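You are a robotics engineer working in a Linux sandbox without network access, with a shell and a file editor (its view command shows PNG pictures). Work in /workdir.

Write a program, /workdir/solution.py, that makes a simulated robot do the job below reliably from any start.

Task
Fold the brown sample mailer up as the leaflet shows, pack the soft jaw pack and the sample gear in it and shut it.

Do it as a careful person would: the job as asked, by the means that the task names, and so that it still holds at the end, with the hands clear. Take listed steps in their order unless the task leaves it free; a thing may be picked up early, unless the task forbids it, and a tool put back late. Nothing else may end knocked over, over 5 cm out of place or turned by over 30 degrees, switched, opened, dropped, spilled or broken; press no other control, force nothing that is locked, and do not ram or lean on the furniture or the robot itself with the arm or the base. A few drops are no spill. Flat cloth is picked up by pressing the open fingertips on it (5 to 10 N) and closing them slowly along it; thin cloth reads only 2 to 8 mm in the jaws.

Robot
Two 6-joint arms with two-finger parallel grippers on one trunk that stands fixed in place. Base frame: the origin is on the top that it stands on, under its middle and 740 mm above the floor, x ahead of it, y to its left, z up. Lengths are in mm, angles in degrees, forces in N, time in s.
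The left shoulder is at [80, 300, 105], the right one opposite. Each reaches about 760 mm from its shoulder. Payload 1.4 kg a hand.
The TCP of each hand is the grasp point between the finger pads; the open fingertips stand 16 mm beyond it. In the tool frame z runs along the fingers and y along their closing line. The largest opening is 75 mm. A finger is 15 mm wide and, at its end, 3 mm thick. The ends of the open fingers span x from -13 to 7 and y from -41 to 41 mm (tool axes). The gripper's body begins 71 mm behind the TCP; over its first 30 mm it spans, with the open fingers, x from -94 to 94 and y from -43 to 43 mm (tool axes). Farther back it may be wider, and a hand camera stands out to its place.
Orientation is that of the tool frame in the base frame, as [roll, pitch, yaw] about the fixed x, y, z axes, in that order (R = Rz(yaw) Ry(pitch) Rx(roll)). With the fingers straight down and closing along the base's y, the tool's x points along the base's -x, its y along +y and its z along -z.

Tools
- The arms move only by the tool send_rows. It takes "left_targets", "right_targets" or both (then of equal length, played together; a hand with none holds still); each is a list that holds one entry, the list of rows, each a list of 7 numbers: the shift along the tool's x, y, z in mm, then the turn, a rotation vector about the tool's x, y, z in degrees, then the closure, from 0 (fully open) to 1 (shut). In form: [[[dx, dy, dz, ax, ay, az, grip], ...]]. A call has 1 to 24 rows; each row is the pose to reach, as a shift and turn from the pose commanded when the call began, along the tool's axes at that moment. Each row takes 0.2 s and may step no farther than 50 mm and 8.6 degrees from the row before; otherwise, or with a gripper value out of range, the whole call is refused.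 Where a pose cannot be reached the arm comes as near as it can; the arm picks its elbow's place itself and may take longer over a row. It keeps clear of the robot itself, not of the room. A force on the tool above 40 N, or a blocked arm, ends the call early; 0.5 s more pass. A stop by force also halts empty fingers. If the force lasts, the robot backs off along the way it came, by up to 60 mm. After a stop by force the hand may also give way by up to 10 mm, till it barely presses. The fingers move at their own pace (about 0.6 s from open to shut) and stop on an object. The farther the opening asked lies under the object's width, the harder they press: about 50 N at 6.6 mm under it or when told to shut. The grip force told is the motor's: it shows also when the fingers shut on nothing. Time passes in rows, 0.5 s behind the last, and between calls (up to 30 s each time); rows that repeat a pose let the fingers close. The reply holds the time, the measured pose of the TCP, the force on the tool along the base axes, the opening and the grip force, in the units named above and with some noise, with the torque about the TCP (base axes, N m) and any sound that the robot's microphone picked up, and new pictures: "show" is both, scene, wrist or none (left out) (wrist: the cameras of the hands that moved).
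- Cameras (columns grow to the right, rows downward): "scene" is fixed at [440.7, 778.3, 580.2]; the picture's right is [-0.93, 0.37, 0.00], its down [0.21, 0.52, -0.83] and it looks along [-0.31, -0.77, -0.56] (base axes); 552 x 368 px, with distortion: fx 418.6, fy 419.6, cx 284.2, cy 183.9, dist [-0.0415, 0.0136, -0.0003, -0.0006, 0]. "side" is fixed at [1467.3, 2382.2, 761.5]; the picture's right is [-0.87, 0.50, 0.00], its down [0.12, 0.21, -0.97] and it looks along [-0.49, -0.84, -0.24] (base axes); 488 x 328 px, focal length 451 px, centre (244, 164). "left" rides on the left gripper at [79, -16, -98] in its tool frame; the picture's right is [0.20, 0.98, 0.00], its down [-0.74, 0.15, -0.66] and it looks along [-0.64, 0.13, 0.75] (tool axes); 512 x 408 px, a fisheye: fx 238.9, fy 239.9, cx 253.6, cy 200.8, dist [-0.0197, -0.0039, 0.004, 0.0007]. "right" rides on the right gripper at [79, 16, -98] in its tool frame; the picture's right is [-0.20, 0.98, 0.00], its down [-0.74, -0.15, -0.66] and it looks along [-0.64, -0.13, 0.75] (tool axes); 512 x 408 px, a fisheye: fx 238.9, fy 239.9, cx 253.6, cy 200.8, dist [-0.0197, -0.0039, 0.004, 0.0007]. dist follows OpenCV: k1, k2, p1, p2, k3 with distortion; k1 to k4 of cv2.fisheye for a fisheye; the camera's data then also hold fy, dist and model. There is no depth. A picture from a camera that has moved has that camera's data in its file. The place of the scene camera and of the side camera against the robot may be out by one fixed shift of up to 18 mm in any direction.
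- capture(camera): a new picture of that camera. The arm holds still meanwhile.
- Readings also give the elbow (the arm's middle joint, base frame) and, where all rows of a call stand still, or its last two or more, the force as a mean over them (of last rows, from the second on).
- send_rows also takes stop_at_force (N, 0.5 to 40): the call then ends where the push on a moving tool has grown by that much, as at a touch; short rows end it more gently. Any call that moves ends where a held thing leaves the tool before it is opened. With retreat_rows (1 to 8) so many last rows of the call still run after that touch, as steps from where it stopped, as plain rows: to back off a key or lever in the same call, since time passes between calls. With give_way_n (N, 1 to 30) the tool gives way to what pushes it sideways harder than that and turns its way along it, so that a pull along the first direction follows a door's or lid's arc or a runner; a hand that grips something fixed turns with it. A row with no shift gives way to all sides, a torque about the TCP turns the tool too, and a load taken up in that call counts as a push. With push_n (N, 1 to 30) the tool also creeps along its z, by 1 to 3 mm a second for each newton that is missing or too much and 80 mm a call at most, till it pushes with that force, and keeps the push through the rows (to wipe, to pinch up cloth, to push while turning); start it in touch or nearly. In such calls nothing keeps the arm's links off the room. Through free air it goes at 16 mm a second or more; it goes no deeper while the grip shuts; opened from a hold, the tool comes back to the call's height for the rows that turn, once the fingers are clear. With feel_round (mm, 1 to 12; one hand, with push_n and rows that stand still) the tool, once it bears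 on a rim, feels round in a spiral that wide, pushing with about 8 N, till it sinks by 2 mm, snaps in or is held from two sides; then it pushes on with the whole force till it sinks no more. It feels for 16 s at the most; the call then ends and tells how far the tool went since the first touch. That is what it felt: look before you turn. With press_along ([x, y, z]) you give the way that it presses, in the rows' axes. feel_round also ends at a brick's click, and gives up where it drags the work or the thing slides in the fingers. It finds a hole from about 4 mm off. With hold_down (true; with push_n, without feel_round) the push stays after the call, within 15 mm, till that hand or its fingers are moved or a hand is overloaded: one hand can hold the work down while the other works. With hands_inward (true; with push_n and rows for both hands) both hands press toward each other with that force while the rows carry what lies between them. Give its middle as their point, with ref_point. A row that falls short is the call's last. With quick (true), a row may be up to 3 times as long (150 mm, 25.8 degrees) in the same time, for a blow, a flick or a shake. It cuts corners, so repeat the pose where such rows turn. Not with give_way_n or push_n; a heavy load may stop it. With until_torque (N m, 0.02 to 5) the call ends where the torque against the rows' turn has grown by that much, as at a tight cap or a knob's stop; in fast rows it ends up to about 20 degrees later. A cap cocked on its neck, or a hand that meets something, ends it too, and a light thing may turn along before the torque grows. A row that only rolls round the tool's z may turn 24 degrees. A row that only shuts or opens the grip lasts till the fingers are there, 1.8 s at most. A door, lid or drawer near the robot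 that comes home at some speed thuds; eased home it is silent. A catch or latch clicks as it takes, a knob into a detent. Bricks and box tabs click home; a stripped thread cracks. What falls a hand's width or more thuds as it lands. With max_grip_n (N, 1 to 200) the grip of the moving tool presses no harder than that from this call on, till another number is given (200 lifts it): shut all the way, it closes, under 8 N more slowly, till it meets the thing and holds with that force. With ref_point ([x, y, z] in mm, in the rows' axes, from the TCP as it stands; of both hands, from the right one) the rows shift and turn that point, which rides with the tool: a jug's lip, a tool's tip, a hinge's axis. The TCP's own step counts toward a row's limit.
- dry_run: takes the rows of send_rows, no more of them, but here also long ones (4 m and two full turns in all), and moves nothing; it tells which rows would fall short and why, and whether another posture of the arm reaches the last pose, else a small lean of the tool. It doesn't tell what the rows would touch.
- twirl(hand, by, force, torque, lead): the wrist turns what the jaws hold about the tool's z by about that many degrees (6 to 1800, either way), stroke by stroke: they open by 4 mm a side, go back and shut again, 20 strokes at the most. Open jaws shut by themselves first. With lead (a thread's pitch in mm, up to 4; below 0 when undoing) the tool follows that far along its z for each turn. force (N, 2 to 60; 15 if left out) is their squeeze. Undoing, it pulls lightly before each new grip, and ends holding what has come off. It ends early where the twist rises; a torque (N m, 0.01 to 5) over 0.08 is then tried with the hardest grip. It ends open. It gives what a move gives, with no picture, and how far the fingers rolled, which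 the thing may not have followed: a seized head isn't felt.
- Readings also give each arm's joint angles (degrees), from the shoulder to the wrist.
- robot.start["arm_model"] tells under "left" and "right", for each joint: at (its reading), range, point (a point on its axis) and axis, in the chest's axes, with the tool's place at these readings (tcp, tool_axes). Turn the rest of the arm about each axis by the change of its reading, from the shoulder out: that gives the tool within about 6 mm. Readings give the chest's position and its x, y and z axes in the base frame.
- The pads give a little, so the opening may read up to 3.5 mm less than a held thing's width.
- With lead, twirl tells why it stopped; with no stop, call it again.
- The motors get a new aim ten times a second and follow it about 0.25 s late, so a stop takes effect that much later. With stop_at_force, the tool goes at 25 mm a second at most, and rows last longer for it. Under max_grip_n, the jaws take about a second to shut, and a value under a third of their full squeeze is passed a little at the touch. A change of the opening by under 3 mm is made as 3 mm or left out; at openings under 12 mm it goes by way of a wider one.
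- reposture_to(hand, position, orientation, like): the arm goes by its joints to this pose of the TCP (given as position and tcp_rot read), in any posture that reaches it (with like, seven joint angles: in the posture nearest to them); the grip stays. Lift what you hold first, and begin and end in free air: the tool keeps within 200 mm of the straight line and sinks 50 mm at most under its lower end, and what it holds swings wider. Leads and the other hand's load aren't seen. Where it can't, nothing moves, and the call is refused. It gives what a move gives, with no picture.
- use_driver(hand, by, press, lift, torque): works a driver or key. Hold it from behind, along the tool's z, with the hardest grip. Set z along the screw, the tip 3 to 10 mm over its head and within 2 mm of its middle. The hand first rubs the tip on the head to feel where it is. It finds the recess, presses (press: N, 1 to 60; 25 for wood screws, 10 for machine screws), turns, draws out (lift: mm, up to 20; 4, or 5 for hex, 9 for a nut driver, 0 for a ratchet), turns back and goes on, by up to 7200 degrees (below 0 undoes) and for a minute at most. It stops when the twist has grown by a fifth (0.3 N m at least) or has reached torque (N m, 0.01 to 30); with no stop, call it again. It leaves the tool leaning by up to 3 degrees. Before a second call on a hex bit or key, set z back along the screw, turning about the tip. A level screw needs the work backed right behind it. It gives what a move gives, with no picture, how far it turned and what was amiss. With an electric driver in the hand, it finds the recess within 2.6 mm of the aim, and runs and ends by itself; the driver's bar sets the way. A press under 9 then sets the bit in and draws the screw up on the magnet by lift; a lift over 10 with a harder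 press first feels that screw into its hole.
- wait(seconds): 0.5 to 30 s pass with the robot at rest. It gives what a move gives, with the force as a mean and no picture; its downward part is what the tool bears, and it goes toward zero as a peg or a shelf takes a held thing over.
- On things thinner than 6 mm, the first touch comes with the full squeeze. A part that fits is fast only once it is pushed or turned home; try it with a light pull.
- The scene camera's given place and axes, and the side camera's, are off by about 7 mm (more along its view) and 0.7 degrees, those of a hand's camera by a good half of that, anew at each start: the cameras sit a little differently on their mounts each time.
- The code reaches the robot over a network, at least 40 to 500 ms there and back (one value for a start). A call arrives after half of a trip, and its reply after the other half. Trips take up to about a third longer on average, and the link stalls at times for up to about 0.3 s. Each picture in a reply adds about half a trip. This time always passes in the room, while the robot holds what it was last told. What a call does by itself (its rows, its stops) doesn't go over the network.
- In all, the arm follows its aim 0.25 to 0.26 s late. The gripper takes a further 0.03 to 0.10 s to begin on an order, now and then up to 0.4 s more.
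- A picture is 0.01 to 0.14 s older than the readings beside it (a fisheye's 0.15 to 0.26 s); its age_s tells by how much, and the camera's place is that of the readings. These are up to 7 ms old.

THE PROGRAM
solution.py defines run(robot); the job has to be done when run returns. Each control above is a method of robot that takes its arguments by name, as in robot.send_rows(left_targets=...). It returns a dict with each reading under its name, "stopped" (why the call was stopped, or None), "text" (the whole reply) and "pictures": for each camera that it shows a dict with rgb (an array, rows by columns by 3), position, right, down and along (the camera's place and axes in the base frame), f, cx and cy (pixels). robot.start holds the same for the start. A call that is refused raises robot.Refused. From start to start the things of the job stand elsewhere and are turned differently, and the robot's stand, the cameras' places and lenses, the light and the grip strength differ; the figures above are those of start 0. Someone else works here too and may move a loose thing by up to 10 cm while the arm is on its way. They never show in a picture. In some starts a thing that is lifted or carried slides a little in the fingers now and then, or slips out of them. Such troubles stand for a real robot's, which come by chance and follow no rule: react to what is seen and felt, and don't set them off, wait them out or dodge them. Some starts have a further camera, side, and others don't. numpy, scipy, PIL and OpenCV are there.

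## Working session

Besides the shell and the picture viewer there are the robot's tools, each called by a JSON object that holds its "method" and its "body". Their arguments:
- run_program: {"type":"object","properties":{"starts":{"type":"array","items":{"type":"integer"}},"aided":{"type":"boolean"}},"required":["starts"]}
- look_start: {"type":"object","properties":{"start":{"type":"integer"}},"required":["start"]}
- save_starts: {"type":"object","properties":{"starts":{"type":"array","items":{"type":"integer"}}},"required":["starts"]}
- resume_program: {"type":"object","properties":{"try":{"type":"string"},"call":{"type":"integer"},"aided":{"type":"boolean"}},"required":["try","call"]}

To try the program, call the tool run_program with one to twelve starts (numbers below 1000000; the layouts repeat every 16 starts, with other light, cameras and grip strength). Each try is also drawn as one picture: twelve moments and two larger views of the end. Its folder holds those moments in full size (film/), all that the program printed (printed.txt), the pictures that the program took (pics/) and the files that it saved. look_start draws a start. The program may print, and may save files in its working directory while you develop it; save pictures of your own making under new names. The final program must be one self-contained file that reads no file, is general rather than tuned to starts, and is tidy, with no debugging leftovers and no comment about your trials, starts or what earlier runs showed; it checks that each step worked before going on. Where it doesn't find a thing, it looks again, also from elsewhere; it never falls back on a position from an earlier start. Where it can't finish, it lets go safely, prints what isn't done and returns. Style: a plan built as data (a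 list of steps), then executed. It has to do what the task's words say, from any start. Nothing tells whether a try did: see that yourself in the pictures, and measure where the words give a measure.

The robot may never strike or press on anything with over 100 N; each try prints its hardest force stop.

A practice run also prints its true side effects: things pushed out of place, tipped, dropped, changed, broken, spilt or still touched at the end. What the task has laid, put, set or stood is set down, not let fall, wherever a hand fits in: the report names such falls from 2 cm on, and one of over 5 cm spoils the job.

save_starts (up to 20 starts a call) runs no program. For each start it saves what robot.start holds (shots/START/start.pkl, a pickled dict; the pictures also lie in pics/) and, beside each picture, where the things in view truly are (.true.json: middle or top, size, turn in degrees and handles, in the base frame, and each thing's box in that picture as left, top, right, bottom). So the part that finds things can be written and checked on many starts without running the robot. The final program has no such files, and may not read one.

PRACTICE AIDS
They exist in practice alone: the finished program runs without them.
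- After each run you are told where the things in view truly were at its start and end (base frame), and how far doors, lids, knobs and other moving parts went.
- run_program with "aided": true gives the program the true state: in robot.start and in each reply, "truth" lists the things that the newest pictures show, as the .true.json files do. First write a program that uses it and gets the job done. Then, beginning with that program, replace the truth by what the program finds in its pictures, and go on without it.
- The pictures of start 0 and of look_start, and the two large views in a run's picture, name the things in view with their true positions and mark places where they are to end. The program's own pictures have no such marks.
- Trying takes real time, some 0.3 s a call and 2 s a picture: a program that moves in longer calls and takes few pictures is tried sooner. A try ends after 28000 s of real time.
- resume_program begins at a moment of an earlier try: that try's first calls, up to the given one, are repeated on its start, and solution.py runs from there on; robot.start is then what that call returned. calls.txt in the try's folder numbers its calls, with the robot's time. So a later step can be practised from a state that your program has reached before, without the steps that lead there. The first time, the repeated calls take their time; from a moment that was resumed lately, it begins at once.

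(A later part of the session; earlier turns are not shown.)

{"method": "run_program", "body": {"starts": [2,3,4,6], "aided": true}}

```text
start 2: the program ran to its end; ended at 886 s after 396 calls; force stops 0; side effects: none; picture: runs/082_start2/film.png
truly, at the start (base frame, mm): brown sample mailer middle [237.0, 88.0, 2.0], turned 119.0 degrees; soft jaw pack middle [204.0, 385.0, 10.0], turned 147.0 degrees; brown sample mailer inside top [233.0, 86.0, 3.0], turned 119.0 degrees; sample gear middle [261.0, -220.0, 9.0], turned -144.0 degrees; knurled work stop middle [210.0, 585.0, 7.0], turned 90.0 degrees; thumb nut middle [315.0, -388.0, 7.0], turned 90.0 degrees; chuck cover middle [85.0, 620.0, 12.0], turned 110.0 degrees; chuck piston middle [220.0, 675.0, 19.0], turned 90.0 degrees; thumb nut middle [250.0, -388.0, 7.0], turned 90.0 degrees; saddle clamp middle [255.0, -468.0, 8.0], turned 97.0 degrees; brown sample mailer left inner wall middle [333.0, -83.0, 2.0], turned to 0.0 degrees (shut 90.0, open 0.0); ribbed hand grip middle [165.0, -379.0, 24.0], turned 90.0 degrees; knob holder middle [165.0, -378.0, 4.0], turned 90.0 degrees; brown sample mailer left wall top middle [316.0, -54.0, 2.0], turned to 0.0 degrees (shut 90.0, open 0.0); brown sample mailer right inner wall middle [141.0, 259.0, 2.0], turned to 0.0 degrees (shut 90.0, open 0.0); saddle clamp middle [255.0, -543.0, 8.0], turned 85.0 degrees
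truly, at the end (base frame, mm): brown sample mailer middle [290.0, 0.0, 2.0], turned -90.0 degrees; soft jaw pack middle [290.0, 33.0, 13.0], turned 180.0 degrees; brown sample mailer inside top [294.0, 0.0, 3.0], turned -90.0 degrees; sample gear middle [296.0, -36.0, 12.0], turned -103.0 degrees; thumb nut middle [315.0, -388.0, 7.0], turned 90.0 degrees; thumb nut middle [250.0, -388.0, 7.0], turned 90.0 degrees; ribbed hand grip middle [165.0, -379.0, 24.0], turned 90.0 degrees; knob holder middle [165.0, -378.0, 4.0], turned 90.0 degrees; saddle clamp middle [255.0, -468.0, 8.0], turned 97.0 degrees; brown sample mailer left wall top middle [291.0, 95.0, 63.0], turned to 87.2 degrees (shut 90.0, open 0.0); brown sample mailer right wall top middle [290.0, -95.0, 63.0], turned to 87.1 degrees (shut 90.0, open 0.0); brown sample mailer left outer wall middle [291.0, 99.0, 32.0], turned to 89.5 degrees (shut 90.0, open 0.0); brown sample mailer right outer wall middle [290.0, -98.0, 32.0], turned to 89.6 degrees (shut 90.0, open 0.0); brown sample mailer left front ear middle [259.0, 95.0, 31.0], turned to 89.5 degrees (shut 90.0, open 0.0); brown sample mailer left back ear middle [321.0, 95.0, 30.0], turned to 89.5 degrees (shut 90.0, open 0.0); brown sample mailer left inner wall middle [291.0, 92.0, 33.0], turned to 92.1 degrees (shut 90.0, open 0.0)
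truly, parts that move: brown sample mailer left inner wall turns from 90 (shut) to 0 (open) degrees: 0 at the start, 0 to 107 on the way, 92.1 at the end; brown sample mailer left wall top turns from 90 (shut) to 0 (open) degrees: 0 at the start, -1.3 to 97.5 on the way, 87.2 at the end; brown sample mailer right inner wall turns from 90 (shut) to 0 (open) degrees: 0 at the start, 0 to 105.7 on the way, 92 at the end; brown sample mailer right front ear turns from 90 (shut) to 0 (open) degrees: -0 at the start, -0.4 to 150.9 on the way, 89.5 at the end; brown sample mailer front wall turns from 90 (shut) to 0 (open) degrees: 0 at the start, 0 to 134.1 on the way, 89.3 at the end; brown sample mailer right outer wall turns from 90 (shut) to 0 (open) degrees: -0 at the start, -0.2 to 90.4 on the way, 89.6 at the end; brown sample mailer right wall top turns from 90 (shut) to 0 (open) degrees: 0 at the start, -0.5 to 97.4 on the way, 87.1 at the end; brown sample mailer right back ear turns from 90 (shut) to 0 (open) degrees: 0 at the start, -71.3 to 156.6 on the way, 89.5 at the end
350.    0.]
3@61 front=17 left [117.5  35. ] -1 at-2.6 at-6.8 w60.5 z-0.4 w56.8 g14.1
4@75 front=78 
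   68 butt l(75,52,6) e(-3,2,0) w74.8 front=20 
   70 50 l(57,52,32) e(-2,2,-0) w74.8 front=49
5@95 tuck=12 carry left [-1, -35, 8] 19/19 right [-283.    0.] 1 at-1.1 at-4.5 w53.0 z-0.1 w51.3 g10.7
6@121 front=71[79] back=153[90] lid=-44[-25] tuck=13[6] lbe=-51[-39] rbe=-51[-35?] rw=-5[0] 
   104 swung r(-46,-54,148) e(-2,1,-2) w0.0 front=71 back=90 lid=8 tuck=16 
   106 left r(-199,-53,20) e(1,2,-2) w0.0 back=44 lid=1 
   108 in r(-102,-57,27) e(1,-2,1) w0.0  
   112 squashed r(-16,-55,23) e(-6,-0,-1) w0.0 back=148 lid=-35 tuck=13 lbe=-33 rbe=-33 rw=-6 
   114 squashed r(-15,-55,21) e(-5,-0,-3) w0.0 back=153 lid=-44 lbe=-51 rbe=-51
7@149 front=78 back=82 lid=-26 lbe=-36 ri=11 rbe=-37 rw=-1 carry left [-1, 35, 8] 13/21 carry right [-1, -35, 8] 5/5 left [  36.  -225.7] -1 at-2.5 at-12.6 w56.4 z0.3 w56.4 g8.8
8@161 li=13 right [ 36.  225.7] 1 at-0.8 at-12.2 w55.4 z-0.3 w55.1 g13.1
  failed 181 front=68 tuck=13 lfe=87[80] lbe=91
9@194 lfe=90
10@214 back=71 rfe=88 rbe=90
11@251 
   227 righted r(-22,96,21) e(-1,-1,-4) w2.7 front=88 back=91 
   233 clamped r(-1,97,13) e(1,1,-1) w2.0 lbe=88 walls 88.3 89.2 
   238 roll5 l(27,-103,72) e(0,1,0) w60.9 ro=90 rt=6 ri=22 
   240 roll9 l(-34,-85,23) e(-0,10,2) w24.1 rt=96 ri=65 
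   242 squeezed l(-36,-91,25) e(-2,4,5) w8.5 rt=73 ri=107 244!heard: click, click 
   245 pressed l(-32,-95,8) e(2,-0,-3) w9.5 rt=88 ri=93
12@275 walls 89.1 89.7 
   262 roll5 r(28,104,71) e(1,0,-0) w60.5 lo=90 lt=8 li=23 
   264 roll9 r(-35,87,22) e(-1,-8,1) w24.1 lt=96 li=65 
   266 squeezed r(-35,94,23) e(-1,-1,3) w8.5 lt=74 li=106 268!heard: click, click 
   269 pressed r(-34,98,10) e(-0,3,-1) w9.5 back=89 lt=87 li=94
13@305 pack 0.88 [-11.   5.] pack 0.90 [-1.  1.] aside [300. 350.   0.] pack 0.91 [-2. -2.] pack 0.89 [ 0. -1.] z51 w44.5 inside 0.80
14@325 gear 0.94 [-2.  5.] gear 0.93 [-1.  5.] z52 w52.4 inside 0.93
15@341 lid=-20 tuck=9 lw=89 
   337 wing held r(-60,61,133) e(4,2,-0) w17.3 back=91 lid=-11 tuck=3 lw=158
16@357 lid=-20 tuck=9 rw=91 
   353 wing held l(-62,-60,133) e(2,-2,-0) w17.0 lid=-11 tuck=3 rw=160
17@374 lid=-23 tuck=61 holder [ -8.7 -96.3  62.3] 
   369 bent r(-91,11,164) e(0,-1,3) w2.0 back=88 lid=-28 tuck=106
18@396 lid=91 tuck=88 holder [ -9.2 -96.5  61.9] 
   385 shut5 r(27,6,110) e(2,1,1) w35.7 lid=52 tuck=108 
   387 shut7 r(35,6,85) e(-0,1,2) w38.8 lid=67
The mailer is folded, packed and shut.
real 885s cpu 42s

start 3: the program ran to its end; ended at 805 s after 387 calls; force stops 0; side effects: none; picture: runs/082_start3/film.png
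truly, at the start (base frame, mm): brown sample mailer middle [214.0, -4.0, 2.0], turned 85.0 degrees; soft jaw pack middle [326.0, 276.0, 10.0], turned 1.0 degrees; brown sample mailer inside top [210.0, -4.0, 3.0], turned 85.0 degrees; sample gear middle [291.0, -317.0, 9.0], turned 124.0 degrees; brown sample mailer right inner wall middle [232.0, 191.0, 2.0], turned to 0.0 degrees (shut 90.0, open 0.0); brown sample mailer left front ear middle [288.0, -131.0, 2.0], turned to -0.0 degrees (shut 90.0, open 0.0); thumb nut middle [315.0, -488.0, 7.0], turned 90.0 degrees; brown sample mailer right front ear middle [310.0, 107.0, 2.0], turned to -0.0 degrees (shut 90.0, open 0.0); brown sample mailer right wall top middle [229.0, 158.0, 2.0], turned to 0.0 degrees (shut 90.0, open 0.0); brown sample mailer left inner wall middle [196.0, -199.0, 2.0], turned to 0.0 degrees (shut 90.0, open 0.0); thumb nut middle [250.0, -488.0, 7.0], turned 90.0 degrees; brown sample mailer left wall top middle [199.0, -166.0, 2.0], turned to 0.0 degrees (shut 90.0, open 0.0); brown sample mailer right outer wall middle [226.0, 124.0, 2.0], turned to -0.0 degrees (shut 90.0, open 0.0); brown sample mailer left outer wall middle [202.0, -132.0, 2.0], turned to -0.0 degrees (shut 90.0, open 0.0); knurled work stop middle [210.0, 485.0, 7.0], turned 90.0 degrees; ribbed hand grip middle [165.0, -479.0, 24.0], turned 90.0 degrees
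truly, at the end (base frame, mm): brown sample mailer middle [281.0, -5.0, 2.0], turned -89.0 degrees; soft jaw pack middle [283.0, 29.0, 13.0], turned 2.0 degrees; brown sample mailer inside top [285.0, -5.0, 3.0], turned -89.0 degrees; sample gear middle [285.0, -40.0, 12.0], turned 147.0 degrees; brown sample mailer right wall top middle [283.0, -100.0, 63.0], turned to 84.8 degrees (shut 90.0, open 0.0); thumb nut middle [315.0, -488.0, 7.0], turned 90.0 degrees; brown sample mailer right outer wall middle [283.0, -103.0, 32.0], turned to 89.6 degrees (shut 90.0, open 0.0); thumb nut middle [250.0, -488.0, 7.0], turned 90.0 degrees; brown sample mailer left wall top middle [279.0, 90.0, 63.0], turned to 85.1 degrees (shut 90.0, open 0.0); brown sample mailer right front ear middle [251.0, -100.0, 31.0], turned to 89.5 degrees (shut 90.0, open 0.0); brown sample mailer right inner wall middle [283.0, -96.0, 33.0], turned to 94.5 degrees (shut 90.0, open 0.0); brown sample mailer left outer wall middle [279.0, 94.0, 32.0], turned to 89.6 degrees (shut 90.0, open 0.0); knurled work stop middle [210.0, 485.0, 7.0], turned 90.0 degrees; ribbed hand grip middle [165.0, -479.0, 24.0], turned 90.0 degrees; brown sample mailer left back ear middle [310.0, 91.0, 30.0], turned to 89.5 degrees (shut 90.0, open 0.0); brown sample mailer left inner wall middle [279.0, 87.0, 33.0], turned to 94.2 degrees (shut 90.0, open 0.0)
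truly, parts that move: brown sample mailer right inner wall turns from 90 (shut) to 0 (open) degrees: 0 at the start, 0 to 110.6 on the way, 94.5 at the end; brown sample mailer left front ear turns from 90 (shut) to 0 (open) degrees: -0 at the start, -0 to 152.5 on the way, 89.5 at the end; brown sample mailer right front ear turns from 90 (shut) to 0 (open) degrees: -0 at the start, -0 to 152.6 on the way, 89.5 at the end; brown sample mailer right wall top turns from 90 (shut) to 0 (open) degrees: 0 at the start, -0.8 to 95.4 on the way, 84.8 at the end; brown sample mailer left inner wall turns from 90 (shut) to 0 (open) degrees: 0 at the start, 0 to 106.7 on the way, 94.2 at the end; brown sample mailer left wall top turns from 90 (shut) to 0 (open) degrees: 0 at the start, -0.7 to 96.7 on the way, 85.1 at the end; brown sample mailer right outer wall turns from 90 (shut) to 0 (open) degrees: -0 at the start, -0.2 to 90.4 on the way, 89.6 at the end; brown sample mailer left outer wall turns from 90 (shut) to 0 (open) degrees: -0 at the start, -0.2 to 90.4 on the way, 89.6 at the end
 r(56,-54,31) e(-3,-4,-1) w75.0 front=49
5@94 tuck=13 carry left [-1, -35, 8] 25/25 right [-283.    0.] 1 at-5.5 w54.3 z-0.3 w51.3 g9.5
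6@120 back=88 lid=-27 tuck=13[6] lbe=-51[-37] rbe=-51[-37] rw=-4[0] 
   103 swung r(-44,-55,149) e(-0,-0,-1) w0.0 back=90 lid=8 tuck=16 
   105 left r(-201,-53,20) e(-1,2,-2) w0.0 back=44 lid=1 
   107 in r(-102,-57,25) e(1,-2,-0) w0.0  
   111 squashed r(-17,-55,22) e(-6,-0,-3) w0.0 back=148 lid=-37 tuck=13 lbe=-32 rbe=-32 rw=-5 
   113 squashed r(-15,-56,20) e(-4,-1,-4) w0.0 back=154 lid=-46 lbe=-51 rbe=-51
7@147 Merr[8.3 1.1 0.4] tilt0 back=82 lbe=-38 ri=13 rbe=-36 rw=-1 carry left [-1, 35, 8] 13/21 carry right [-1, -35, 8] 5/5 left [  36.  -225.7] -1 at-4.8 w55.2 z0.1 w55.0 g10.3
8@158 li=13 right [ 36.  225.7] 1 at-3.9 w55.0 z-0.1 w55.0 g9.8
  failed 178 Merr[9.5 0.2 0. ] tilt0 front=63 tuck=13 lfe=87[82] lbe=93
9@191 Merr[9.2 0.2 0. ] tilt0 lfe=91
10@211 back=69 rfe=88 rbe=88
11@248 Merr[ 8.3  0.9 -0.2] tilt0 rt=85[90] ri=94[90] 
   224 righted r(-24,96,20) e(-3,-1,-4) w2.5 front=87 back=91 lbe=90 
   230 clamped r(-3,97,14) e(-1,0,0) w2.1  walls 88.8 89.0 
   235 roll5 l(27,-103,72) e(1,0,0) w58.2 ro=90 rt=6 ri=21 
   237 roll9 l(-36,-86,24) e(-2,9,3) w23.2 rt=96 ri=66 
   239 squeezed l(-37,-91,25) e(-3,4,5) w8.5 rt=74 ri=107 241!heard: click, click 
   242 pressed l(-35,-96,10) e(-1,-1,-1) w9.2 rt=85 ri=95
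12@272 Merr[ 9.7 -0.6 -0.5] tilt0 lt=85[90] li=96[90] ri=94 walls 88.5 89.5 
   259 roll5 r(28,104,72) e(1,0,0) w61.0 lo=90 lt=7 li=22 
   261 roll9 r(-36,86,23) e(-2,-9,2) w23.0 lt=95 li=67 
   263 squeezed r(-37,92,25) e(-3,-3,5) w8.5 lt=69 li=111 265!heard: click, click 
   266 pressed r(-35,97,10) e(-1,2,-1) w9.2 lt=84 li=96
13@291 pack 0.95 [-2. -3.] pack 0.87 [-2. -1.] z50 w44.9 inside 0.88
14@316 Merr[ 8.3 -0.4 -0.3] tilt0 li=94 gear 0.96 [0. 0.] gear 0.96 [0. 0.] z51 w52.4 inside 0.90
15@332 Merr[8.8 0.5 0.4] tilt0 lid=-20 tuck=9 lw=95 
   328 wing held r(-61,59,131) e(3,0,-2) w15.6 lid=-11 tuck=2 lw=162
16@348 Merr[ 8.2 -0.7  0.1] tilt0 lid=-20 tuck=9 rw=92 
   344 wing held l(-61,-60,131) e(3,-1,-2) w17.9 lid=-12 tuck=2 rw=159
17@365 Merr[ 8.6 -0.5  0.3] tilt0 lid=-22 tuck=61 holder [ -8.9 -96.2  62.1] 
   360 bent r(-91,10,164) e(1,-2,3) w2.3 front=90 back=89 lid=-29 tuck=106 rbe=90
18@387 lid=91 tuck=88 holder [-10.1 -96.4  62.5] 
   376 shut5 r(28,5,111) e(3,-0,1) w35.4 lid=52 tuck=109 
   378 shut7 r(31,4,89) e(-3,-1,7) w38.9 lid=63 tuck=114
The mailer is folded, packed and shut.
real 842s cpu 38s

start 4: the program ran to its end; ended at 1059 s after 413 calls; force stops 0; side effects: none; picture: runs/082_start4/film.png
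truly, at the start (base frame, mm): brown sample mailer middle [217.0, 94.0, 2.0], turned 108.0 degrees; soft jaw pack middle [228.0, 372.0, 10.0], turned 27.0 degrees; brown sample mailer inside top [213.0, 93.0, 3.0], turned 108.0 degrees; sample gear middle [283.0, -300.0, 9.0], turned 20.0 degrees; thumb nut middle [315.0, -388.0, 7.0], turned 90.0 degrees; brown sample mailer right front ear middle [260.0, 235.0, 2.0], turned to -0.0 degrees (shut 90.0, open 0.0); thumb nut middle [250.0, -388.0, 7.0], turned 90.0 degrees; brown sample mailer front wall middle [299.0, 122.0, 2.0], turned to 0.0 degrees (shut 90.0, open 0.0); saddle clamp middle [255.0, -468.0, 8.0], turned 97.0 degrees; brown sample mailer right outer wall middle [176.0, 216.0, 2.0], turned to 0.0 degrees (shut 90.0, open 0.0); brown sample mailer right wall top middle [166.0, 248.0, 2.0], turned to -0.0 degrees (shut 90.0, open 0.0); ribbed hand grip middle [165.0, -379.0, 24.0], turned 90.0 degrees; brown sample mailer left inner wall middle [279.0, -92.0, 2.0], turned to 0.0 degrees (shut 90.0, open 0.0); brown sample mailer right inner wall middle [155.0, 280.0, 2.0], turned to 0.0 degrees (shut 90.0, open 0.0); knob holder middle [165.0, -378.0, 4.0], turned 90.0 degrees; brown sample mailer left wall top middle [269.0, -60.0, 2.0], turned to 0.0 degrees (shut 90.0, open 0.0)
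truly, at the end (base frame, mm): brown sample mailer middle [287.0, 5.0, 2.0], turned -89.0 degrees; soft jaw pack middle [289.0, 36.0, 13.0], turned 0.0 degrees; brown sample mailer inside top [291.0, 5.0, 3.0], turned -89.0 degrees; sample gear middle [292.0, -31.0, 12.0], turned 59.0 degrees; thumb nut middle [315.0, -388.0, 7.0], turned 90.0 degrees; thumb nut middle [250.0, -388.0, 7.0], turned 90.0 degrees; ribbed hand grip middle [165.0, -379.0, 24.0], turned 90.0 degrees; knob holder middle [165.0, -378.0, 4.0], turned 90.0 degrees; saddle clamp middle [255.0, -468.0, 8.0], turned 97.0 degrees; brown sample mailer left wall top middle [285.0, 100.0, 63.0], turned to 88.6 degrees (shut 90.0, open 0.0); brown sample mailer right wall top middle [289.0, -90.0, 63.0], turned to 84.2 degrees (shut 90.0, open 0.0); brown sample mailer left outer wall middle [285.0, 103.0, 32.0], turned to 89.5 degrees (shut 90.0, open 0.0); brown sample mailer left back ear middle [316.0, 100.0, 30.0], turned to 89.5 degrees (shut 90.0, open 0.0); brown sample mailer left inner wall middle [285.0, 96.0, 33.0], turned to 90.7 degrees (shut 90.0, open 0.0); brown sample mailer right outer wall middle [289.0, -94.0, 32.0], turned to 89.6 degrees (shut 90.0, open 0.0); brown sample mailer left front ear middle [253.0, 99.0, 31.0], turned to 89.5 degrees (shut 90.0, open 0.0)
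truly, parts that move: brown sample mailer right front ear turns from 90 (shut) to 0 (open) degrees: -0 at the start, -0 to 148.4 on the way, 89.5 at the end; brown sample mailer front wall turns from 90 (shut) to 0 (open) degrees: 0 at the start, 0 to 133.9 on the way, 89.3 at the end; brown sample mailer right outer wall turns from 90 (shut) to 0 (open) degrees: 0 at the start, -0.2 to 90.4 on the way, 89.6 at the end; brown sample mailer right wall top turns from 90 (shut) to 0 (open) degrees: -0 at the start, -1 to 98.1 on the way, 84.2 at the end; brown sample mailer left inner wall turns from 90 (shut) to 0 (open) degrees: 0 at the start, 0 to 107 on the way, 90.7 at the end; brown sample mailer right inner wall turns from 90 (shut) to 0 (open) degrees: 0 at the start, 0 to 110.2 on the way, 95 at the end; brown sample mailer left wall top turns from 90 (shut) to 0 (open) degrees: 0 at the start, -0.9 to 96.7 on the way, 88.6 at the end; brown sample mailer right back ear turns from 90 (shut) to 0 (open) degrees: 0 at the start, -70.7 to 156.1 on the way, 89.5 at the end
t l(73,53,6) e(-4,3,1) w75.0 front=23 
   86 50 l(55,53,32) e(-5,3,-0) w75.0 front=53
5@110 tuck=14 carry left [-1, -35, 8] 21/21 right [-283.    0.] 1 at-5.9 w53.5 z-0.6 w51.6 g8.7
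6@136 front=73[79] back=90 lid=-52[-27] lbe=-65[-39] rbe=-65[-35?] rw=-4[0] 
   119 swung r(-45,-55,148) e(-1,0,-2) w0.0 front=73 back=90 lid=8 tuck=16 
   121 left r(-200,-54,20) e(-0,1,-2) w0.0 back=45 lid=1 
   123 in r(-102,-56,26) e(1,-1,0) w0.0  
   127 squashed r(-16,-54,24) e(-6,1,-1) w0.0 back=148 lid=-37 tuck=13 lbe=-33 rbe=-33 rw=-5 
   129 squashed r(-14,-54,20) e(-4,1,-4) w0.0 back=158 lid=-52 lbe=-65 rbe=-65
7@163 front=78 back=84 lid=-27 lbe=-38 ri=13 rbe=-37 rw=-1 carry left [-1, 35, 8] 13/21 carry right [-1, -35, 8] 5/5 left [  36.  -225.7] -1 at-3.5 w55.4 z0.6 w54.4 g11.3
  failed 174 right [ 36.  225.7] 1 at-10.8 w53.5 z-0.2 w52.4 g0.1
  failed 185 right [ 36.  225.7] 1 at-2.3 at-9.5 w52.6 z-0.0 w51.1 g0.0 shifted [ 0. 12. -1.] 0.79
8@202 li=13 carry right [-1, -35, 8] 2/2 right [ 36.  225.7] 1 at-3.7 w54.6 z-0.0 w54.4 g7.6
9@222 front=69 back=80 lfe=86 lbe=91
10@242 back=69 rfe=89 rbe=92
11@279 
   255 righted r(-22,96,20) e(-0,-1,-4) w2.5 front=88 back=92 
   261 clamped r(0,97,12) e(2,0,-2) w2.2 lfe=89 lbe=89 walls 88.9 90.3 
   266 roll5 l(27,-104,71) e(0,-0,0) w60.8 ro=90 rt=6 ri=21 
   268 roll9 l(-36,-87,23) e(-2,8,2) w23.4 rt=96 ri=65 rbe=90 
   270 squeezed l(-38,-92,25) e(-4,3,5) w8.5 rt=73 ri=107 272!heard: click, click 
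   273 pressed l(-35,-96,9) e(-1,-1,-2) w9.4 rt=88 ri=92
12@303 lt=84[90] li=96[90] walls 89.1 90.8 
   290 roll5 r(28,104,71) e(1,1,-0) w60.6 lo=90 lt=7 li=22 
   292 roll9 r(-36,85,24) e(-2,-10,3) w26.2 lt=97 li=65 
   294 squeezed r(-37,92,25) e(-3,-3,5) w8.4 lt=70 li=110 296!heard: click, click 
   297 pressed r(-34,96,9) e(-0,1,-2) w9.3 lt=84 li=96
13@322 pack 0.96 [-4. -3.] pack 0.86 [-1.  0.] z51 w45.0 inside 0.88
14@342 gear 0.89 [-1.  4.] gear 0.80 [-1.  1.] z52 w52.4 inside 0.92
15@358 lid=-21 tuck=9 lw=90 
   354 wing held r(-60,60,133) e(4,1,-0) w17.4 lid=-11 tuck=3 lw=159
16@374 lid=-20 tuck=9 rw=90 
   370 wing held l(-59,-60,133) e(5,-1,0) w17.4 lid=-11 tuck=2 rw=159
17@391 lid=-22 tuck=60 holder [ -9.5 -96.2  62.7] 
   386 bent r(-91,10,165) e(1,-2,4) w2.2 back=89 lid=-27 tuck=104
18@413 lid=91 tuck=88 holder [ -9.8 -96.7  62.4] 
   402 shut5 r(28,4,110) e(3,-1,1) w36.1 front=90 back=91 lid=53 tuck=106 
   404 shut7 r(34,4,86) e(-0,-1,3) w36.8 lid=67 tuck=110
The mailer is folded, packed and shut.
real 992s cpu 45s

start 6: the program ran to its end; ended at 895 s after 409 calls; force stops 0; side effects: none; picture: runs/082_start6/film.png
truly, at the start (base frame, mm): brown sample mailer middle [249.0, 28.0, 2.0], turned 74.0 degrees; soft jaw pack middle [304.0, 332.0, 10.0], turned -42.0 degrees; brown sample mailer inside top [245.0, 29.0, 3.0], turned 74.0 degrees; sample gear middle [244.0, -252.0, 9.0], turned 103.0 degrees; brown sample mailer right inner wall middle [304.0, 216.0, 2.0], turned to 0.0 degrees (shut 90.0, open 0.0); brown sample mailer right wall top middle [295.0, 184.0, 2.0], turned to 0.0 degrees (shut 90.0, open 0.0); thumb nut middle [315.0, -438.0, 7.0], turned 90.0 degrees; brown sample mailer right front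 ear middle [365.0, 119.0, 2.0], turned to -0.0 degrees (shut 90.0, open 0.0); brown sample mailer right outer wall middle [285.0, 152.0, 2.0], turned to -0.0 degrees (shut 90.0, open 0.0); thumb nut middle [250.0, -438.0, 7.0], turned 90.0 degrees; brown sample mailer left front ear middle [297.0, -111.0, 2.0], turned to -0.0 degrees (shut 90.0, open 0.0); brown sample mailer right back ear middle [201.0, 167.0, 2.0], turned to 0.0 degrees (shut 90.0, open 0.0); brown sample mailer left inner wall middle [194.0, -160.0, 2.0], turned to 0.0 degrees (shut 90.0, open 0.0); brown sample mailer left wall top middle [203.0, -128.0, 2.0], turned to 0.0 degrees (shut 90.0, open 0.0); ribbed hand grip middle [165.0, -429.0, 24.0], turned 90.0 degrees; saddle clamp middle [255.0, -518.0, 8.0], turned 97.0 degrees
truly, at the end (base frame, mm): brown sample mailer middle [278.0, 6.0, 2.0], turned -91.0 degrees; soft jaw pack middle [281.0, 37.0, 13.0], turned -1.0 degrees; brown sample mailer inside top [282.0, 6.0, 3.0], turned -91.0 degrees; sample gear middle [282.0, -31.0, 12.0], turned 152.0 degrees; thumb nut middle [250.0, -438.0, 7.0], turned 90.0 degrees; thumb nut middle [315.0, -438.0, 7.0], turned 90.0 degrees; ribbed hand grip middle [165.0, -429.0, 24.0], turned 90.0 degrees; knob holder middle [165.0, -428.0, 4.0], turned 90.0 degrees; brown sample mailer left wall top middle [280.0, 101.0, 63.0], turned to 87.4 degrees (shut 90.0, open 0.0); brown sample mailer left outer wall middle [280.0, 104.0, 32.0], turned to 89.5 degrees (shut 90.0, open 0.0); brown sample mailer left back ear middle [311.0, 100.0, 30.0], turned to 89.5 degrees (shut 90.0, open 0.0); brown sample mailer left front ear middle [248.0, 102.0, 31.0], turned to 89.5 degrees (shut 90.0, open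 0.0); brown sample mailer left inner wall middle [280.0, 97.0, 33.0], turned to 92.0 degrees (shut 90.0, open 0.0); brown sample mailer left lid wing middle [280.0, 92.0, 38.0], turned to 93.2 degrees (shut 90.0, open 0.0); brown sample mailer right wall top middle [276.0, -89.0, 63.0], turned to 88.6 degrees (shut 90.0, open 0.0); brown sample mailer right outer wall middle [276.0, -93.0, 32.0], turned to 89.5 degrees (shut 90.0, open 0.0)
truly, parts that move: brown sample mailer right inner wall turns from 90 (shut) to 0 (open) degrees: 0 at the start, 0 to 110.2 on the way, 90.6 at the end; brown sample mailer right wall top turns from 90 (shut) to 0 (open) degrees: 0 at the start, -2.5 to 95.6 on the way, 88.6 at the end; brown sample mailer right front ear turns from 90 (shut) to 0 (open) degrees: -0 at the start, -0 to 152.4 on the way, 89.5 at the end; brown sample mailer right outer wall turns from 90 (shut) to 0 (open) degrees: -0 at the start, -0.4 to 90.4 on the way, 89.5 at the end; brown sample mailer left front ear turns from 90 (shut) to 0 (open) degrees: -0 at the start, -0 to 154.1 on the way, 89.5 at the end; brown sample mailer right back ear turns from 90 (shut) to 0 (open) degrees: 0 at the start, -72.1 to 156.7 on the way, 89.5 at the end; brown sample mailer left inner wall turns from 90 (shut) to 0 (open) degrees: 0 at the start, 0 to 109.1 on the way, 92 at the end; brown sample mailer left wall top turns from 90 (shut) to 0 (open) degrees: 0 at the start, -0.8 to 96.3 on the way, 87.4 at the end
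.2  0.8] tilt0 back=88 lid=-27 tuck=13[5?] lbe=-69[-40] rbe=-67[-31] rw=-4[0] 
   121 swung r(-46,-54,147) e(-2,1,-3) w0.0 back=90 lid=8 tuck=16 
   123 left r(-199,-53,19) e(1,2,-3) w0.0 back=44 lid=1 
   125 in r(-101,-57,25) e(3,-2,-0) w0.0  
   129 squashed r(-11,-56,19) e(-1,-1,-6) w0.0 back=159 lid=-54 tuck=13 lbe=-69 rbe=-67 rw=-4
7@163 Merr[11.1  4.6  0.9] tilt0 back=82 lbe=-31[-40] ri=13 rbe=-36 rw=-1 carry left [-1, 35, 8] 15/23 carry right [-1, -35, 8] 5/5 left [  36.  -225.7] -1 at-3.2 w55.8 z0.4 w55.7 g11.7
  failed 174 Merr[11.4  1.8  0.4] tilt0 li=7 right [ 36.  225.7] 1 at-5.0 w56.8 z0.3 w52.9 g0.1
8@185 Merr[11.7  1.9  0.6] tilt0 li=14 right [ 36.  225.7] 1 at-1.9 at-4.9 w54.0 z0.4 w54.0 g9.4
  failed 205 Merr[16.   3.6  0.9] tilt0 front=61 lfe=86[82] lbe=91
9@218 Merr[16.9  3.5  0.9] tilt0 tuck=13 lfe=90[86]
10@238 Merr[16.6  5.2  1.3] tilt0 back=69[75] lfe=90 rfe=89 rbe=90 236l:0.57/463
11@275 Merr[14.3  4.1  1.4] tilt0 back=87 
   251 righted r(-20,95,19) e(1,-1,-5) w2.6 front=88 back=88 
   257 clamped r(-1,96,14) e(1,-0,-0) w2.3  walls 88.0 87.4 
   262 roll5 l(27,-104,72) e(1,-0,0) w61.0 ro=90 rt=6 ri=21 
   264 roll9 l(-36,-85,22) e(-2,10,1) w23.4 rt=96 ri=65 
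   266 squeezed l(-38,-92,24) e(-4,3,4) w8.6 rt=71 ri=109 268!heard: click, click 
   269 pressed l(-35,-96,10) e(-1,-1,-1) w9.4 rt=87 ri=93
12@299 Merr[14.6  0.8  0.8] tilt0 walls 89.3 87.7 
   286 roll5 r(30,103,71) e(3,-0,-1) w60.8 lo=90 lt=7 li=24 
   288 roll9 r(-35,86,23) e(-1,-9,2) w23.2 lt=95 li=67 
   290 squeezed r(-35,93,24) e(-1,-2,4) w8.5 lt=70 li=110 292!heard: click, click 
   293 pressed r(-36,97,12) e(-2,2,1) w9.5 lt=90 li=90
13@317 Merr[14.7  2.8  1.2] tilt0 pack 0.96 [-4. -3.] pack 0.90 [-1. -1.] z51 w44.8 inside 0.90
14@338 Merr[14.4  3.2  1.1] tilt0 gear 0.94 [-4.  3.] gear 0.88 [1. 1.] z52 w51.7 inside 0.93
15@354 Merr[14.4  3.3  1. ] tilt0 lid=-21 tuck=9 lw=92 
   350 wing held r(-61,61,131) e(3,2,-1) w16.9 back=91 lid=-12 tuck=3 lw=163
16@370 Merr[15.   2.5  0.7] tilt0 lid=-21 tuck=9 rw=93 
   366 wing held l(-60,-58,132) e(4,1,-1) w16.7 lid=-11 tuck=3 rw=161
17@387 Merr[14.5  3.5  0.9] tilt0 lid=-22 tuck=60 holder [-10.4 -96.1  62.6] 
   382 bent r(-91,10,165) e(1,-2,3) w2.3 back=89 lid=-29 tuck=106
18@409 Merr[11.6  4.6  1.1] tilt0 lid=91 tuck=88 holder [-10.5 -95.   62.8] 
   398 shut5 r(28,3,112) e(2,-2,2) w35.9 back=91 lid=52 tuck=106 
   400 shut7 r(34,4,85) e(-1,-3,3) w38.9 lid=66 tuck=109
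The mailer is folded, packed and shut.
real 907s cpu 45s
```

View /workdir/runs/082_start6/film.png

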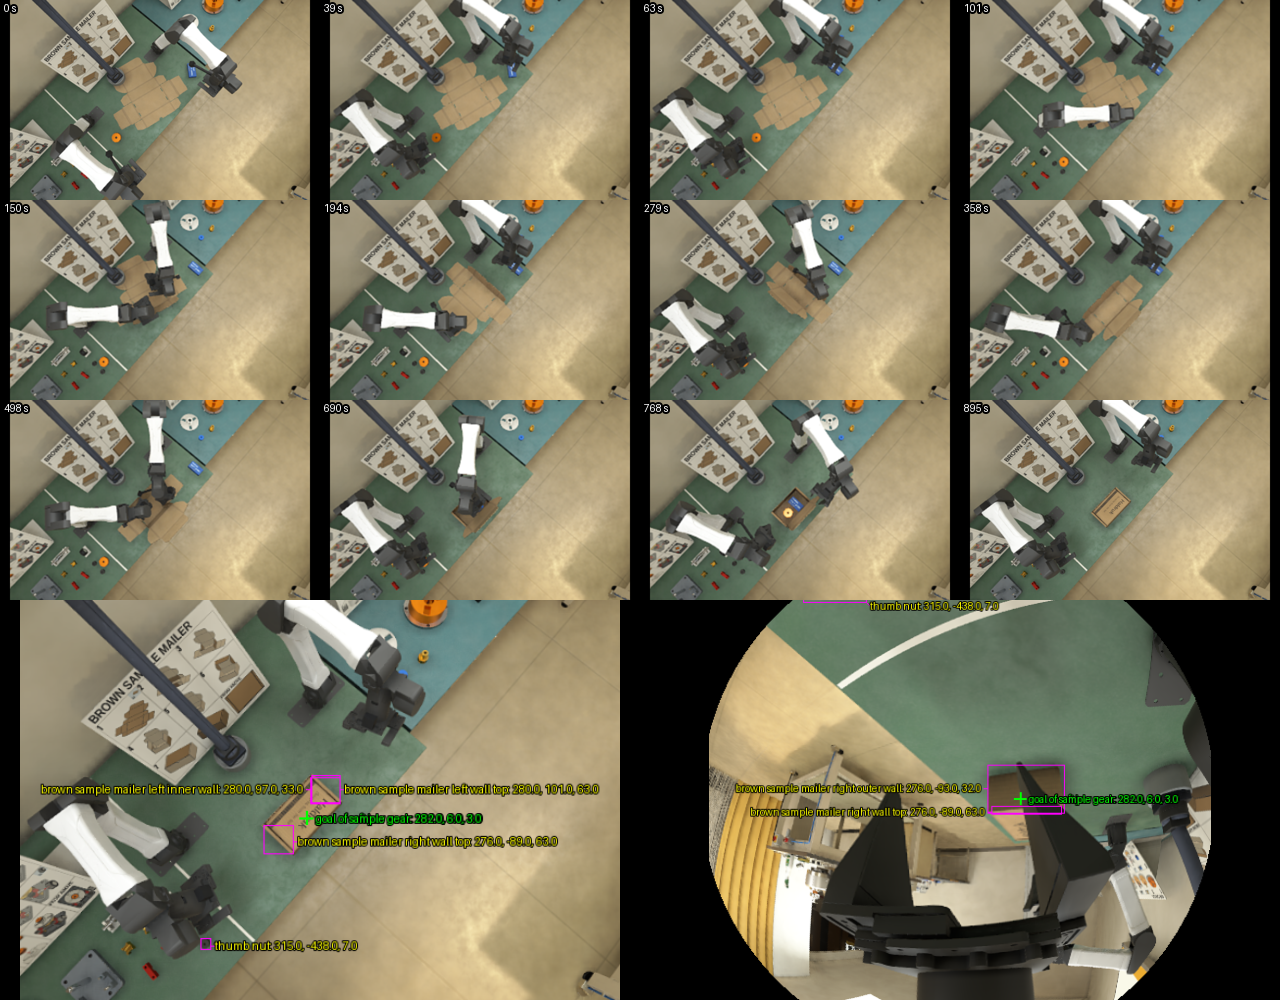

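```bash
cd /workdir && cp -r v2 /tmp/v2_082 && cat v2/rig.py v2/belief.py
```

```text
# ---------------------------------------------------------------- Moving and looking

STIFFNESS = np.array([80, 80, 80, 10, 10, 10.0])
FRICTION = np.array([0.2, 0.4, 0.4, 0.3, 0.3, 0.35])
LONGEST_LEAD = 92
GOOD_FIT = 0.5

# In the mailer's frame: the pose of the point between the fingertips, the opening, and the force and the torque (N m) to press with.
Aim = namedtuple("Aim", "T width load", defaults=[np.zeros((2, 3))])


def pressing(aim, force, at=None):
    """The aim with a further force, which acts at a point or else between the fingertips."""
    lever = np.zeros(3) if at is None else np.asarray(at) - aim.T[:3, 3]
    return aim._replace(load=aim.load + [force, np.cross(lever, force) / 1000])


def shifted(aim, by):
    return aim._replace(T=pose(p=by) @ aim.T)


def raised(aim, by):
    return shifted(aim, (0, 0, by))


def backed(aim, by):
    """The aim drawn back along the fingers."""
    return Aim(aim.T @ pose(p=(0, 0, -by)), aim.width)


def mirrored(aim, g):
    """The aim for the mailer's left side (g = 1), or its mirror image for the right side (g = -1)."""
    S = np.diag([1, g, 1, 1.0])
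    return Aim(S @ aim.T @ S, aim.width, aim.load * [(1, g, 1), (g, 1, g)])


class Rig:
    """Moves the fingertips to true places in the mailer's frame, and keeps the belief up to date."""

    def __init__(self, robot):
        self.robot, self.last, self.clicks, self.attempt = robot, dict(robot.start), 0, 0
        self.things, self.held, self.inside = {}, {}, {}
        views = {s: View(robot.start["pictures"][s]) for s in SIDES}
        self.cast = {s: views[s].colour_cast() for s in SIDES}
        self.belief = Belief({s: inv(self.reading(s)) @ views[s].T for s in SIDES})
        self.width = {s: self.opening(s) for s in SIDES}
        self.sent, self.goal, self.load, self.drag = {}, {}, {}, {}
        self.settle()

    def call(self, name, **args):
        try:
            reply = getattr(self.robot, name)(**args)
        except self.robot.Refused as refusal:
            raise Trouble(f"{name} was refused: {refusal}")
        self.last.update(reply)
        self.clicks += sum(line.count("click") for line in reply["text"].split("\n") if line.startswith("heard"))
        return reply

    def reading(self, s):
        return pose(Rotation.from_euler("xyz", self.last[s + "_tcp_rot"], degrees=True).as_matrix(), self.last[s + "_position"])

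    def joints(self, s):
        return ik(s, self.reading(s))

    def opening(self, s):
        return self.last[s + "_gripper_width"]

    def tips(self, s):
        """Where the point between the fingertips is now, in the mailer's frame."""
        return inv(self.belief.mailer()) @ self.belief.tool(s, self.joints(s)) @ TIP

    def aim(self, s):
        """The aim that the hand was last sent to."""
        M = self.belief.mailer()
        return Aim(inv(M) @ self.belief.tool(s, self.goal[s]) @ TIP, self.width[s], self.load[s] @ M[:3, :3])

    def on_table(self, T, width):
        """The aim for a pose that is given in the robot's frame."""
        return Aim(inv(self.belief.mailer()) @ T, width)

    def settle(self):
        """Makes the poses that the arms are in their commanded poses."""
        for s in SIDES:
            self.sent[s], self.goal[s], self.load[s], self.drag[s] = self.reading(s), self.joints(s), np.zeros((2, 3)), np.zeros(6)
            self.call("reposture_to", hand=s, position=list(self.last[s + "_position"]), orientation=list(self.last[s + "_tcp_rot"]))

    def tool(self, T):
        return self.belief.mailer() @ T @ inv(TIP)

    def solve(self, s, T):
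        q = self.belief.joints(s, self.tool(T))
        if not ((LO < q) & (q < HI)).all():
            raise OutOfReach(f"the {s} hand cannot reach {self.tool(T)[:3, 3].round()}")
        return q

    def ease(self, s, aims, card=False):
        """How easily a hand reaches these aims; with card, the standing card counts too."""
        room = Room(s, [], self.belief.mailer(), self.belief.angles() if card else {})
        return room.ease(np.array([ik(s, self.tool(aim.T)) for aim in aims]), aims[0].width)

    def travel(self, s, aim, **options):
        """Goes to an aim through free air."""
        M, other = self.belief.mailer(), OTHER[s]
        balls = [part[0] for part in arm_balls(other, [ik(other, self.tool(self.tips(other)))], self.opening(other))]
        balls += [(x, y, 0, thing.size[0] / 2 + 4) for thing, (x, y, _) in self.things.items()]
        self.solve(s, aim.T)
        q, widths = Room(s, balls, M, self.belief.angles()).route(ik(s, self.tool(self.aim(s).T)), ik(s, self.tool(aim.T)), (self.width[s], aim.width))
        way = [Aim(inv(M) @ T @ TIP, aim.width + 6 * np.trunc((width - aim.width) / 6)) for T, width in zip(fk(s, q), widths)]
        self.move({s: way[:0:-2][::-1] + [aim]}, 48, 12, **options)

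    def move(self, paths, mm=25, deg=6, **options):
        """Plays a list of aims for each hand, in step with each other, at so many mm and degrees a row."""
        rows, here = {s: [] for s in paths}, {s: self.aim(s) for s in paths}
        try:
            for k in range(max(map(len, paths.values()))):
                there = {s: path[min(k, len(path) - 1)] for s, path in paths.items()}
                count = int(np.ceil(max(max(*apart(here[s].T, there[s].T) / (mm, deg), norm(here[s].load - there[s].load) / 5, 0.5) for s in paths)))
                for s, (a, b) in ((s, (here[s], there[s])) for s in paths):
                    for t in np.arange(1, count + 1) / count:
                        load = (a.load + (b.load - a.load) * t) @ self.belief.mailer()[:3, :3].T
                        rows[s].append((self.command(s, self.solve(s, between(a.T, b.T, t)), load), b.width))
                here = there
            self.send(rows, **options)
        except Trouble:
            self.settle()
            raise

    def command(self, s, q, load):
        """The pose to command so that the soft joints come to q while the fingertips press with that load."""
        self.drag[s] = np.clip(self.drag[s] + (q - self.goal[s]) / 0.5, -1, 1)
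        self.goal[s], self.load[s] = q, load
        J = jacobian(s, q)
        lead = J.T @ np.r_[load[0] / 1000, load[1]] / STIFFNESS
        lead /= max(1, norm(J[:3] @ lead) / LONGEST_LEAD)
        return fk(s, np.clip(q + np.degrees(lead) + FRICTION * self.drag[s], LO + 0.5, HI - 0.5))

    def send(self, rows, **options):
        """Sends poses with openings, cut into steps and calls that the robot takes."""
        steps, before = {s: [] for s in rows}, dict(self.sent)
        for row in zip(*rows.values()):
            count = 1 + int(max(max(apart(before[s], T) / (48, 8.4)) for s, (T, _) in zip(rows, row)))
            for s, (T, width) in zip(rows, row):
                steps[s] += [(between(before[s], T, t), width) for t in np.arange(1, count + 1) / count]
                before[s] = T
        total = len(steps[next(iter(steps))])
        for k in range(0, total, 24):
            targets = {}
            for s, part in steps.items():
                targets[s + "_targets"] = [[[*difference(self.sent[s], T).tolist(), float(np.clip(1 - width / 75, 0, 1))] for T, width in part[k:k + 24]]]
                self.sent[s], self.width[s] = part[k:k + 24][-1]
            reply = self.call("send_rows", **targets, **options)
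            let_slip = re.match(r"stopped in row (\d+).*left the tool", reply["stopped"] or "")
            if let_slip and not self.held:
                rest = {s: steps.get(s, [(self.sent[s], self.width[s])] * total)[min(k + int(let_slip[1]), total) - 1:] for s in SIDES}
                self.sent = {s: self.reading(s) for s in SIDES}
                return self.send(rest)
            if reply["stopped"]:
                raise Trouble(reply["stopped"])
            if "out of reach" in reply["text"]:
                raise OutOfReach("a pose was out of reach")

    def shut(self, s):
        """Shuts the fingers where they are, and waits until they press."""
        self.send({s: [(self.sent[s], 0)]})
        for _ in range(4):
            if self.last[s + "_grasp_force"] < 8:
                self.wait(0.5)

    def wait(self, seconds):
        self.call("wait", seconds=seconds)

    def picture(self, s):
        """A picture from a hand's camera, with the joints' readings and the camera's true pose."""
        view = View(self.call("capture", camera=s)["pictures"][s], self.cast[s])
        view.side, view.joints, view.opening = s, self.joints(s), self.opening(s)
        view.T = self.belief.mailer() @ self.belief.eye(s, view.joints)
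        for g in (1, -1):
            view.hide((FINGER_CORNERS + (0, self.opening(s) / 2, 0)) * (1, g, 1), self.belief.mount(s))
        return view

    def look(self, s):
        return self.study(self.picture(s))

    def study(self, view):
        """Takes in what a picture shows of the mailer, with the folds that are yet to be sought; False if it doesn't fit."""
        fit = self.belief.fit(view)
        if fit["score"] < 0.8:
            other = self.belief.moved_to(seek_card([view], self.belief.angles(), self.belief.place(), 18, 6))
            if other.fit(view)["score"] > max(fit["score"] + 0.12, GOOD_FIT):
                self.note(f"shifted {other.place() - self.belief.place()} {fit['score']:.2f}")  #D
                self.belief, fit = other, other.fit(view)
        if fit["score"] < GOOD_FIT:
            return False
        belief = self.belief
        (eye, angles), sought = fit["state"], belief.unsure()
        for name, doubt in sought.items():
            if NAMES.index(PANELS[name][0]) in belief.known_panels():
                angle = scan_fold(view, eye, angles, belief.known_panels() + borne_by(name), name, doubt)
                if angle is not None:
                    angles[name] = angle
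                    belief.expect(name, angle, 2)
        belief.accept(fit if sought == belief.unsure() else belief.fit(view))
        return True

    def seek(self, views, mm, deg):
        """Finds the mailer anew, within so many mm and degrees of where it was."""
        before = self.belief
        self.belief = before.moved_to(seek_card(views, before.angles(), before.place(), mm, deg))
        if any([self.study(view) for view in views]):
            return True
        self.belief = before
        return False
# ---------------------------------------------------------------- What is known of the arms and the mailer

FOLDS = NAMES[1:]


def slopes(f, x, h=0.01):
    y = f(x)
    return np.array([(f(x + h * e) - y) / h for e in np.eye(len(x))]).T


class Belief:
    """A Kalman filter over each arm's hidden errors, the mailer's place and the angles of its folds."""

    JOINTS = {"left": slice(0, 6), "right": slice(18, 24)}
    STAND = {"left": slice(6, 12), "right": slice(24, 30)}
    MOUNT = {"left": slice(12, 18), "right": slice(30, 36)}
    PLACE, ANGLES = slice(36, 39), slice(39, None)

    def __init__(self, mounts):
        arm = [1, 0.5, 0.7, 2.5, 1.5, 1.7, 3, 3, 2, 0.2, 0.4, 0.5, 4, 4, 6, 0.4, 0.4, 0.4]
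        self.P = np.diag(np.r_[arm, arm, 10, 10, 3, np.full(len(FOLDS), 0.2)] ** 2)
        self.x = np.zeros(len(self.P))
        for s in SIDES:
            self.x[self.STAND[s]] = (0, 0, -1.5, 0, -0.7, 0)
        self.mounts = mounts

    def mailer(self, x=None):
        return place_at(*(self.x if x is None else x)[self.PLACE])

    def place(self):
        return self.x[self.PLACE].copy()

    def angles(self):
        return dict(zip(FOLDS, self.x[self.ANGLES]))

    def unsure(self):
        """The folds that have yet to be sought in a picture, with their doubts."""
        return {name: doubt for name, doubt in zip(FOLDS, np.sqrt(self.P.diagonal()[self.ANGLES])) if doubt > 5}

    def known_panels(self):
        return list(set(range(len(NAMES))).difference(*map(borne_by, self.unsure())))

    def tool(self, s, q, x=None):
        """Where the tool truly is when the joints read q."""
        x = self.x if x is None else x
        return nudge(np.eye(4), x[self.STAND[s]]) @ fk(s, q + x[self.JOINTS[s]])

    def joints(self, s, T):
        """What the joints read when the tool truly is at T."""
        return ik(s, inv(nudge(np.eye(4), self.x[self.STAND[s]])) @ T) - self.x[self.JOINTS[s]]

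    def mount(self, s, x=None):
        return nudge(self.mounts[s], (self.x if x is None else x)[self.MOUNT[s]])

    def eye(self, s, q, x=None):
        """The hand's camera in the mailer's frame."""
        return inv(self.mailer(x)) @ self.tool(s, q, x) @ self.mount(s, x)

    def measure(self, f, value, doubt):
        H = slopes(f, self.x)
        K = self.P @ H.T @ inv(H @ self.P @ H.T + np.diag(np.full(len(H), doubt) ** 2))
        self.x = self.x + K @ (value - f(self.x))
        self.P = self.P - K @ H @ self.P

    def see_fingertips(self, views):
        """Takes in where most pictures of one hand show its open fingertips; False if too few agree."""
        view, s = views[0], views[0].side
        tips = [(6, k * (view.opening / 2 + 1.2), 15.5) for k in (1, -1)]
        found = np.array([pixels for pixels in (find_fingertips(view, self.mount(s), view.opening) for view in views) if pixels is not None])
        if len(found) < 2:
            return False
        alike = norm(found[:, None] - found, axis=3) < 1.5
        if alike.sum(1).max(0).min() < 2:
            return False
        pixels = [found[alike[alike[..., k].sum(1).argmax(), :, k], k].mean(0) for k in (0, 1)]
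        self.measure(lambda x: view.project(tips, self.mount(s, x)).ravel(), np.ravel(pixels), 0.3)
        return True

    def feel_height(self, s, q, z):
        """Takes in that the fingertips bear on something of a known height."""
        self.measure(lambda x: (self.tool(s, q, x) @ TIP)[2, 3:], z, 1.0)

    def shake(self, mm, deg):
        """The mailer may have slid."""
        self.P[self.PLACE, self.PLACE] += np.diag([mm, mm, deg]) ** 2

    def loosen(self, names, deg):
        """These folds may have changed."""
        for name in names:
            i = self.ANGLES.start + FOLDS.index(name)
            self.P[i, i] = max(self.P[i, i], deg ** 2)

    def assume(self, i, value, doubt):
        self.x[i], self.P[i], self.P[:, i] = value, 0, 0
        self.P[i, i] = doubt ** 2

    def put(self, place, mm, deg):
        for k, doubt in enumerate((mm, mm, deg)):
            self.assume(self.PLACE.start + k, place[k], doubt)

    def moved_to(self, place):
        """A copy of the belief that has the mailer roughly at another place."""
        other = copy.deepcopy(self)
        other.put(place, 12, 4)
        return other

    def expect(self, name, angle, doubt):
        self.assume(self.ANGLES.start + FOLDS.index(name), angle, doubt)

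    def fit(self, view):
        """Fits a picture of the mailer; accept() takes the result in."""
        s, q = view.side, view.joints
        T, angles = self.eye(s, q), self.x[self.ANGLES]
        H = slopes(lambda x: np.r_[difference(T, self.eye(s, q, x)), x[self.ANGLES]], self.x)
        S = H @ self.P @ H.T + np.diag(np.r_[[0.6] * 3, [0.25] * 3, [0.3] * len(FOLDS)] ** 2)
        spread = 1.5 * np.sqrt(np.trace(S[:3, :3])) + 4 * np.sqrt(np.trace(S[3:6, 3:6]))
        reaches = [r for r in (20, 12) if r < 2.5 * spread] + [7, 4, 2.5]

        def state(d):
            return nudge(T, d), dict(zip(FOLDS, angles + d[6:]))

        fit = fit_card(view, state, self.known_panels(), S, reaches)
        K = self.P @ H.T @ inv(S)
        return dict(fit, state=state(fit["x"]), mean=self.x + K @ fit["x"], spread=self.P - K @ (S - fit["cov"]) @ K.T)

    def accept(self, fit):
        self.x, self.P = fit["mean"], fit["spread"]
```

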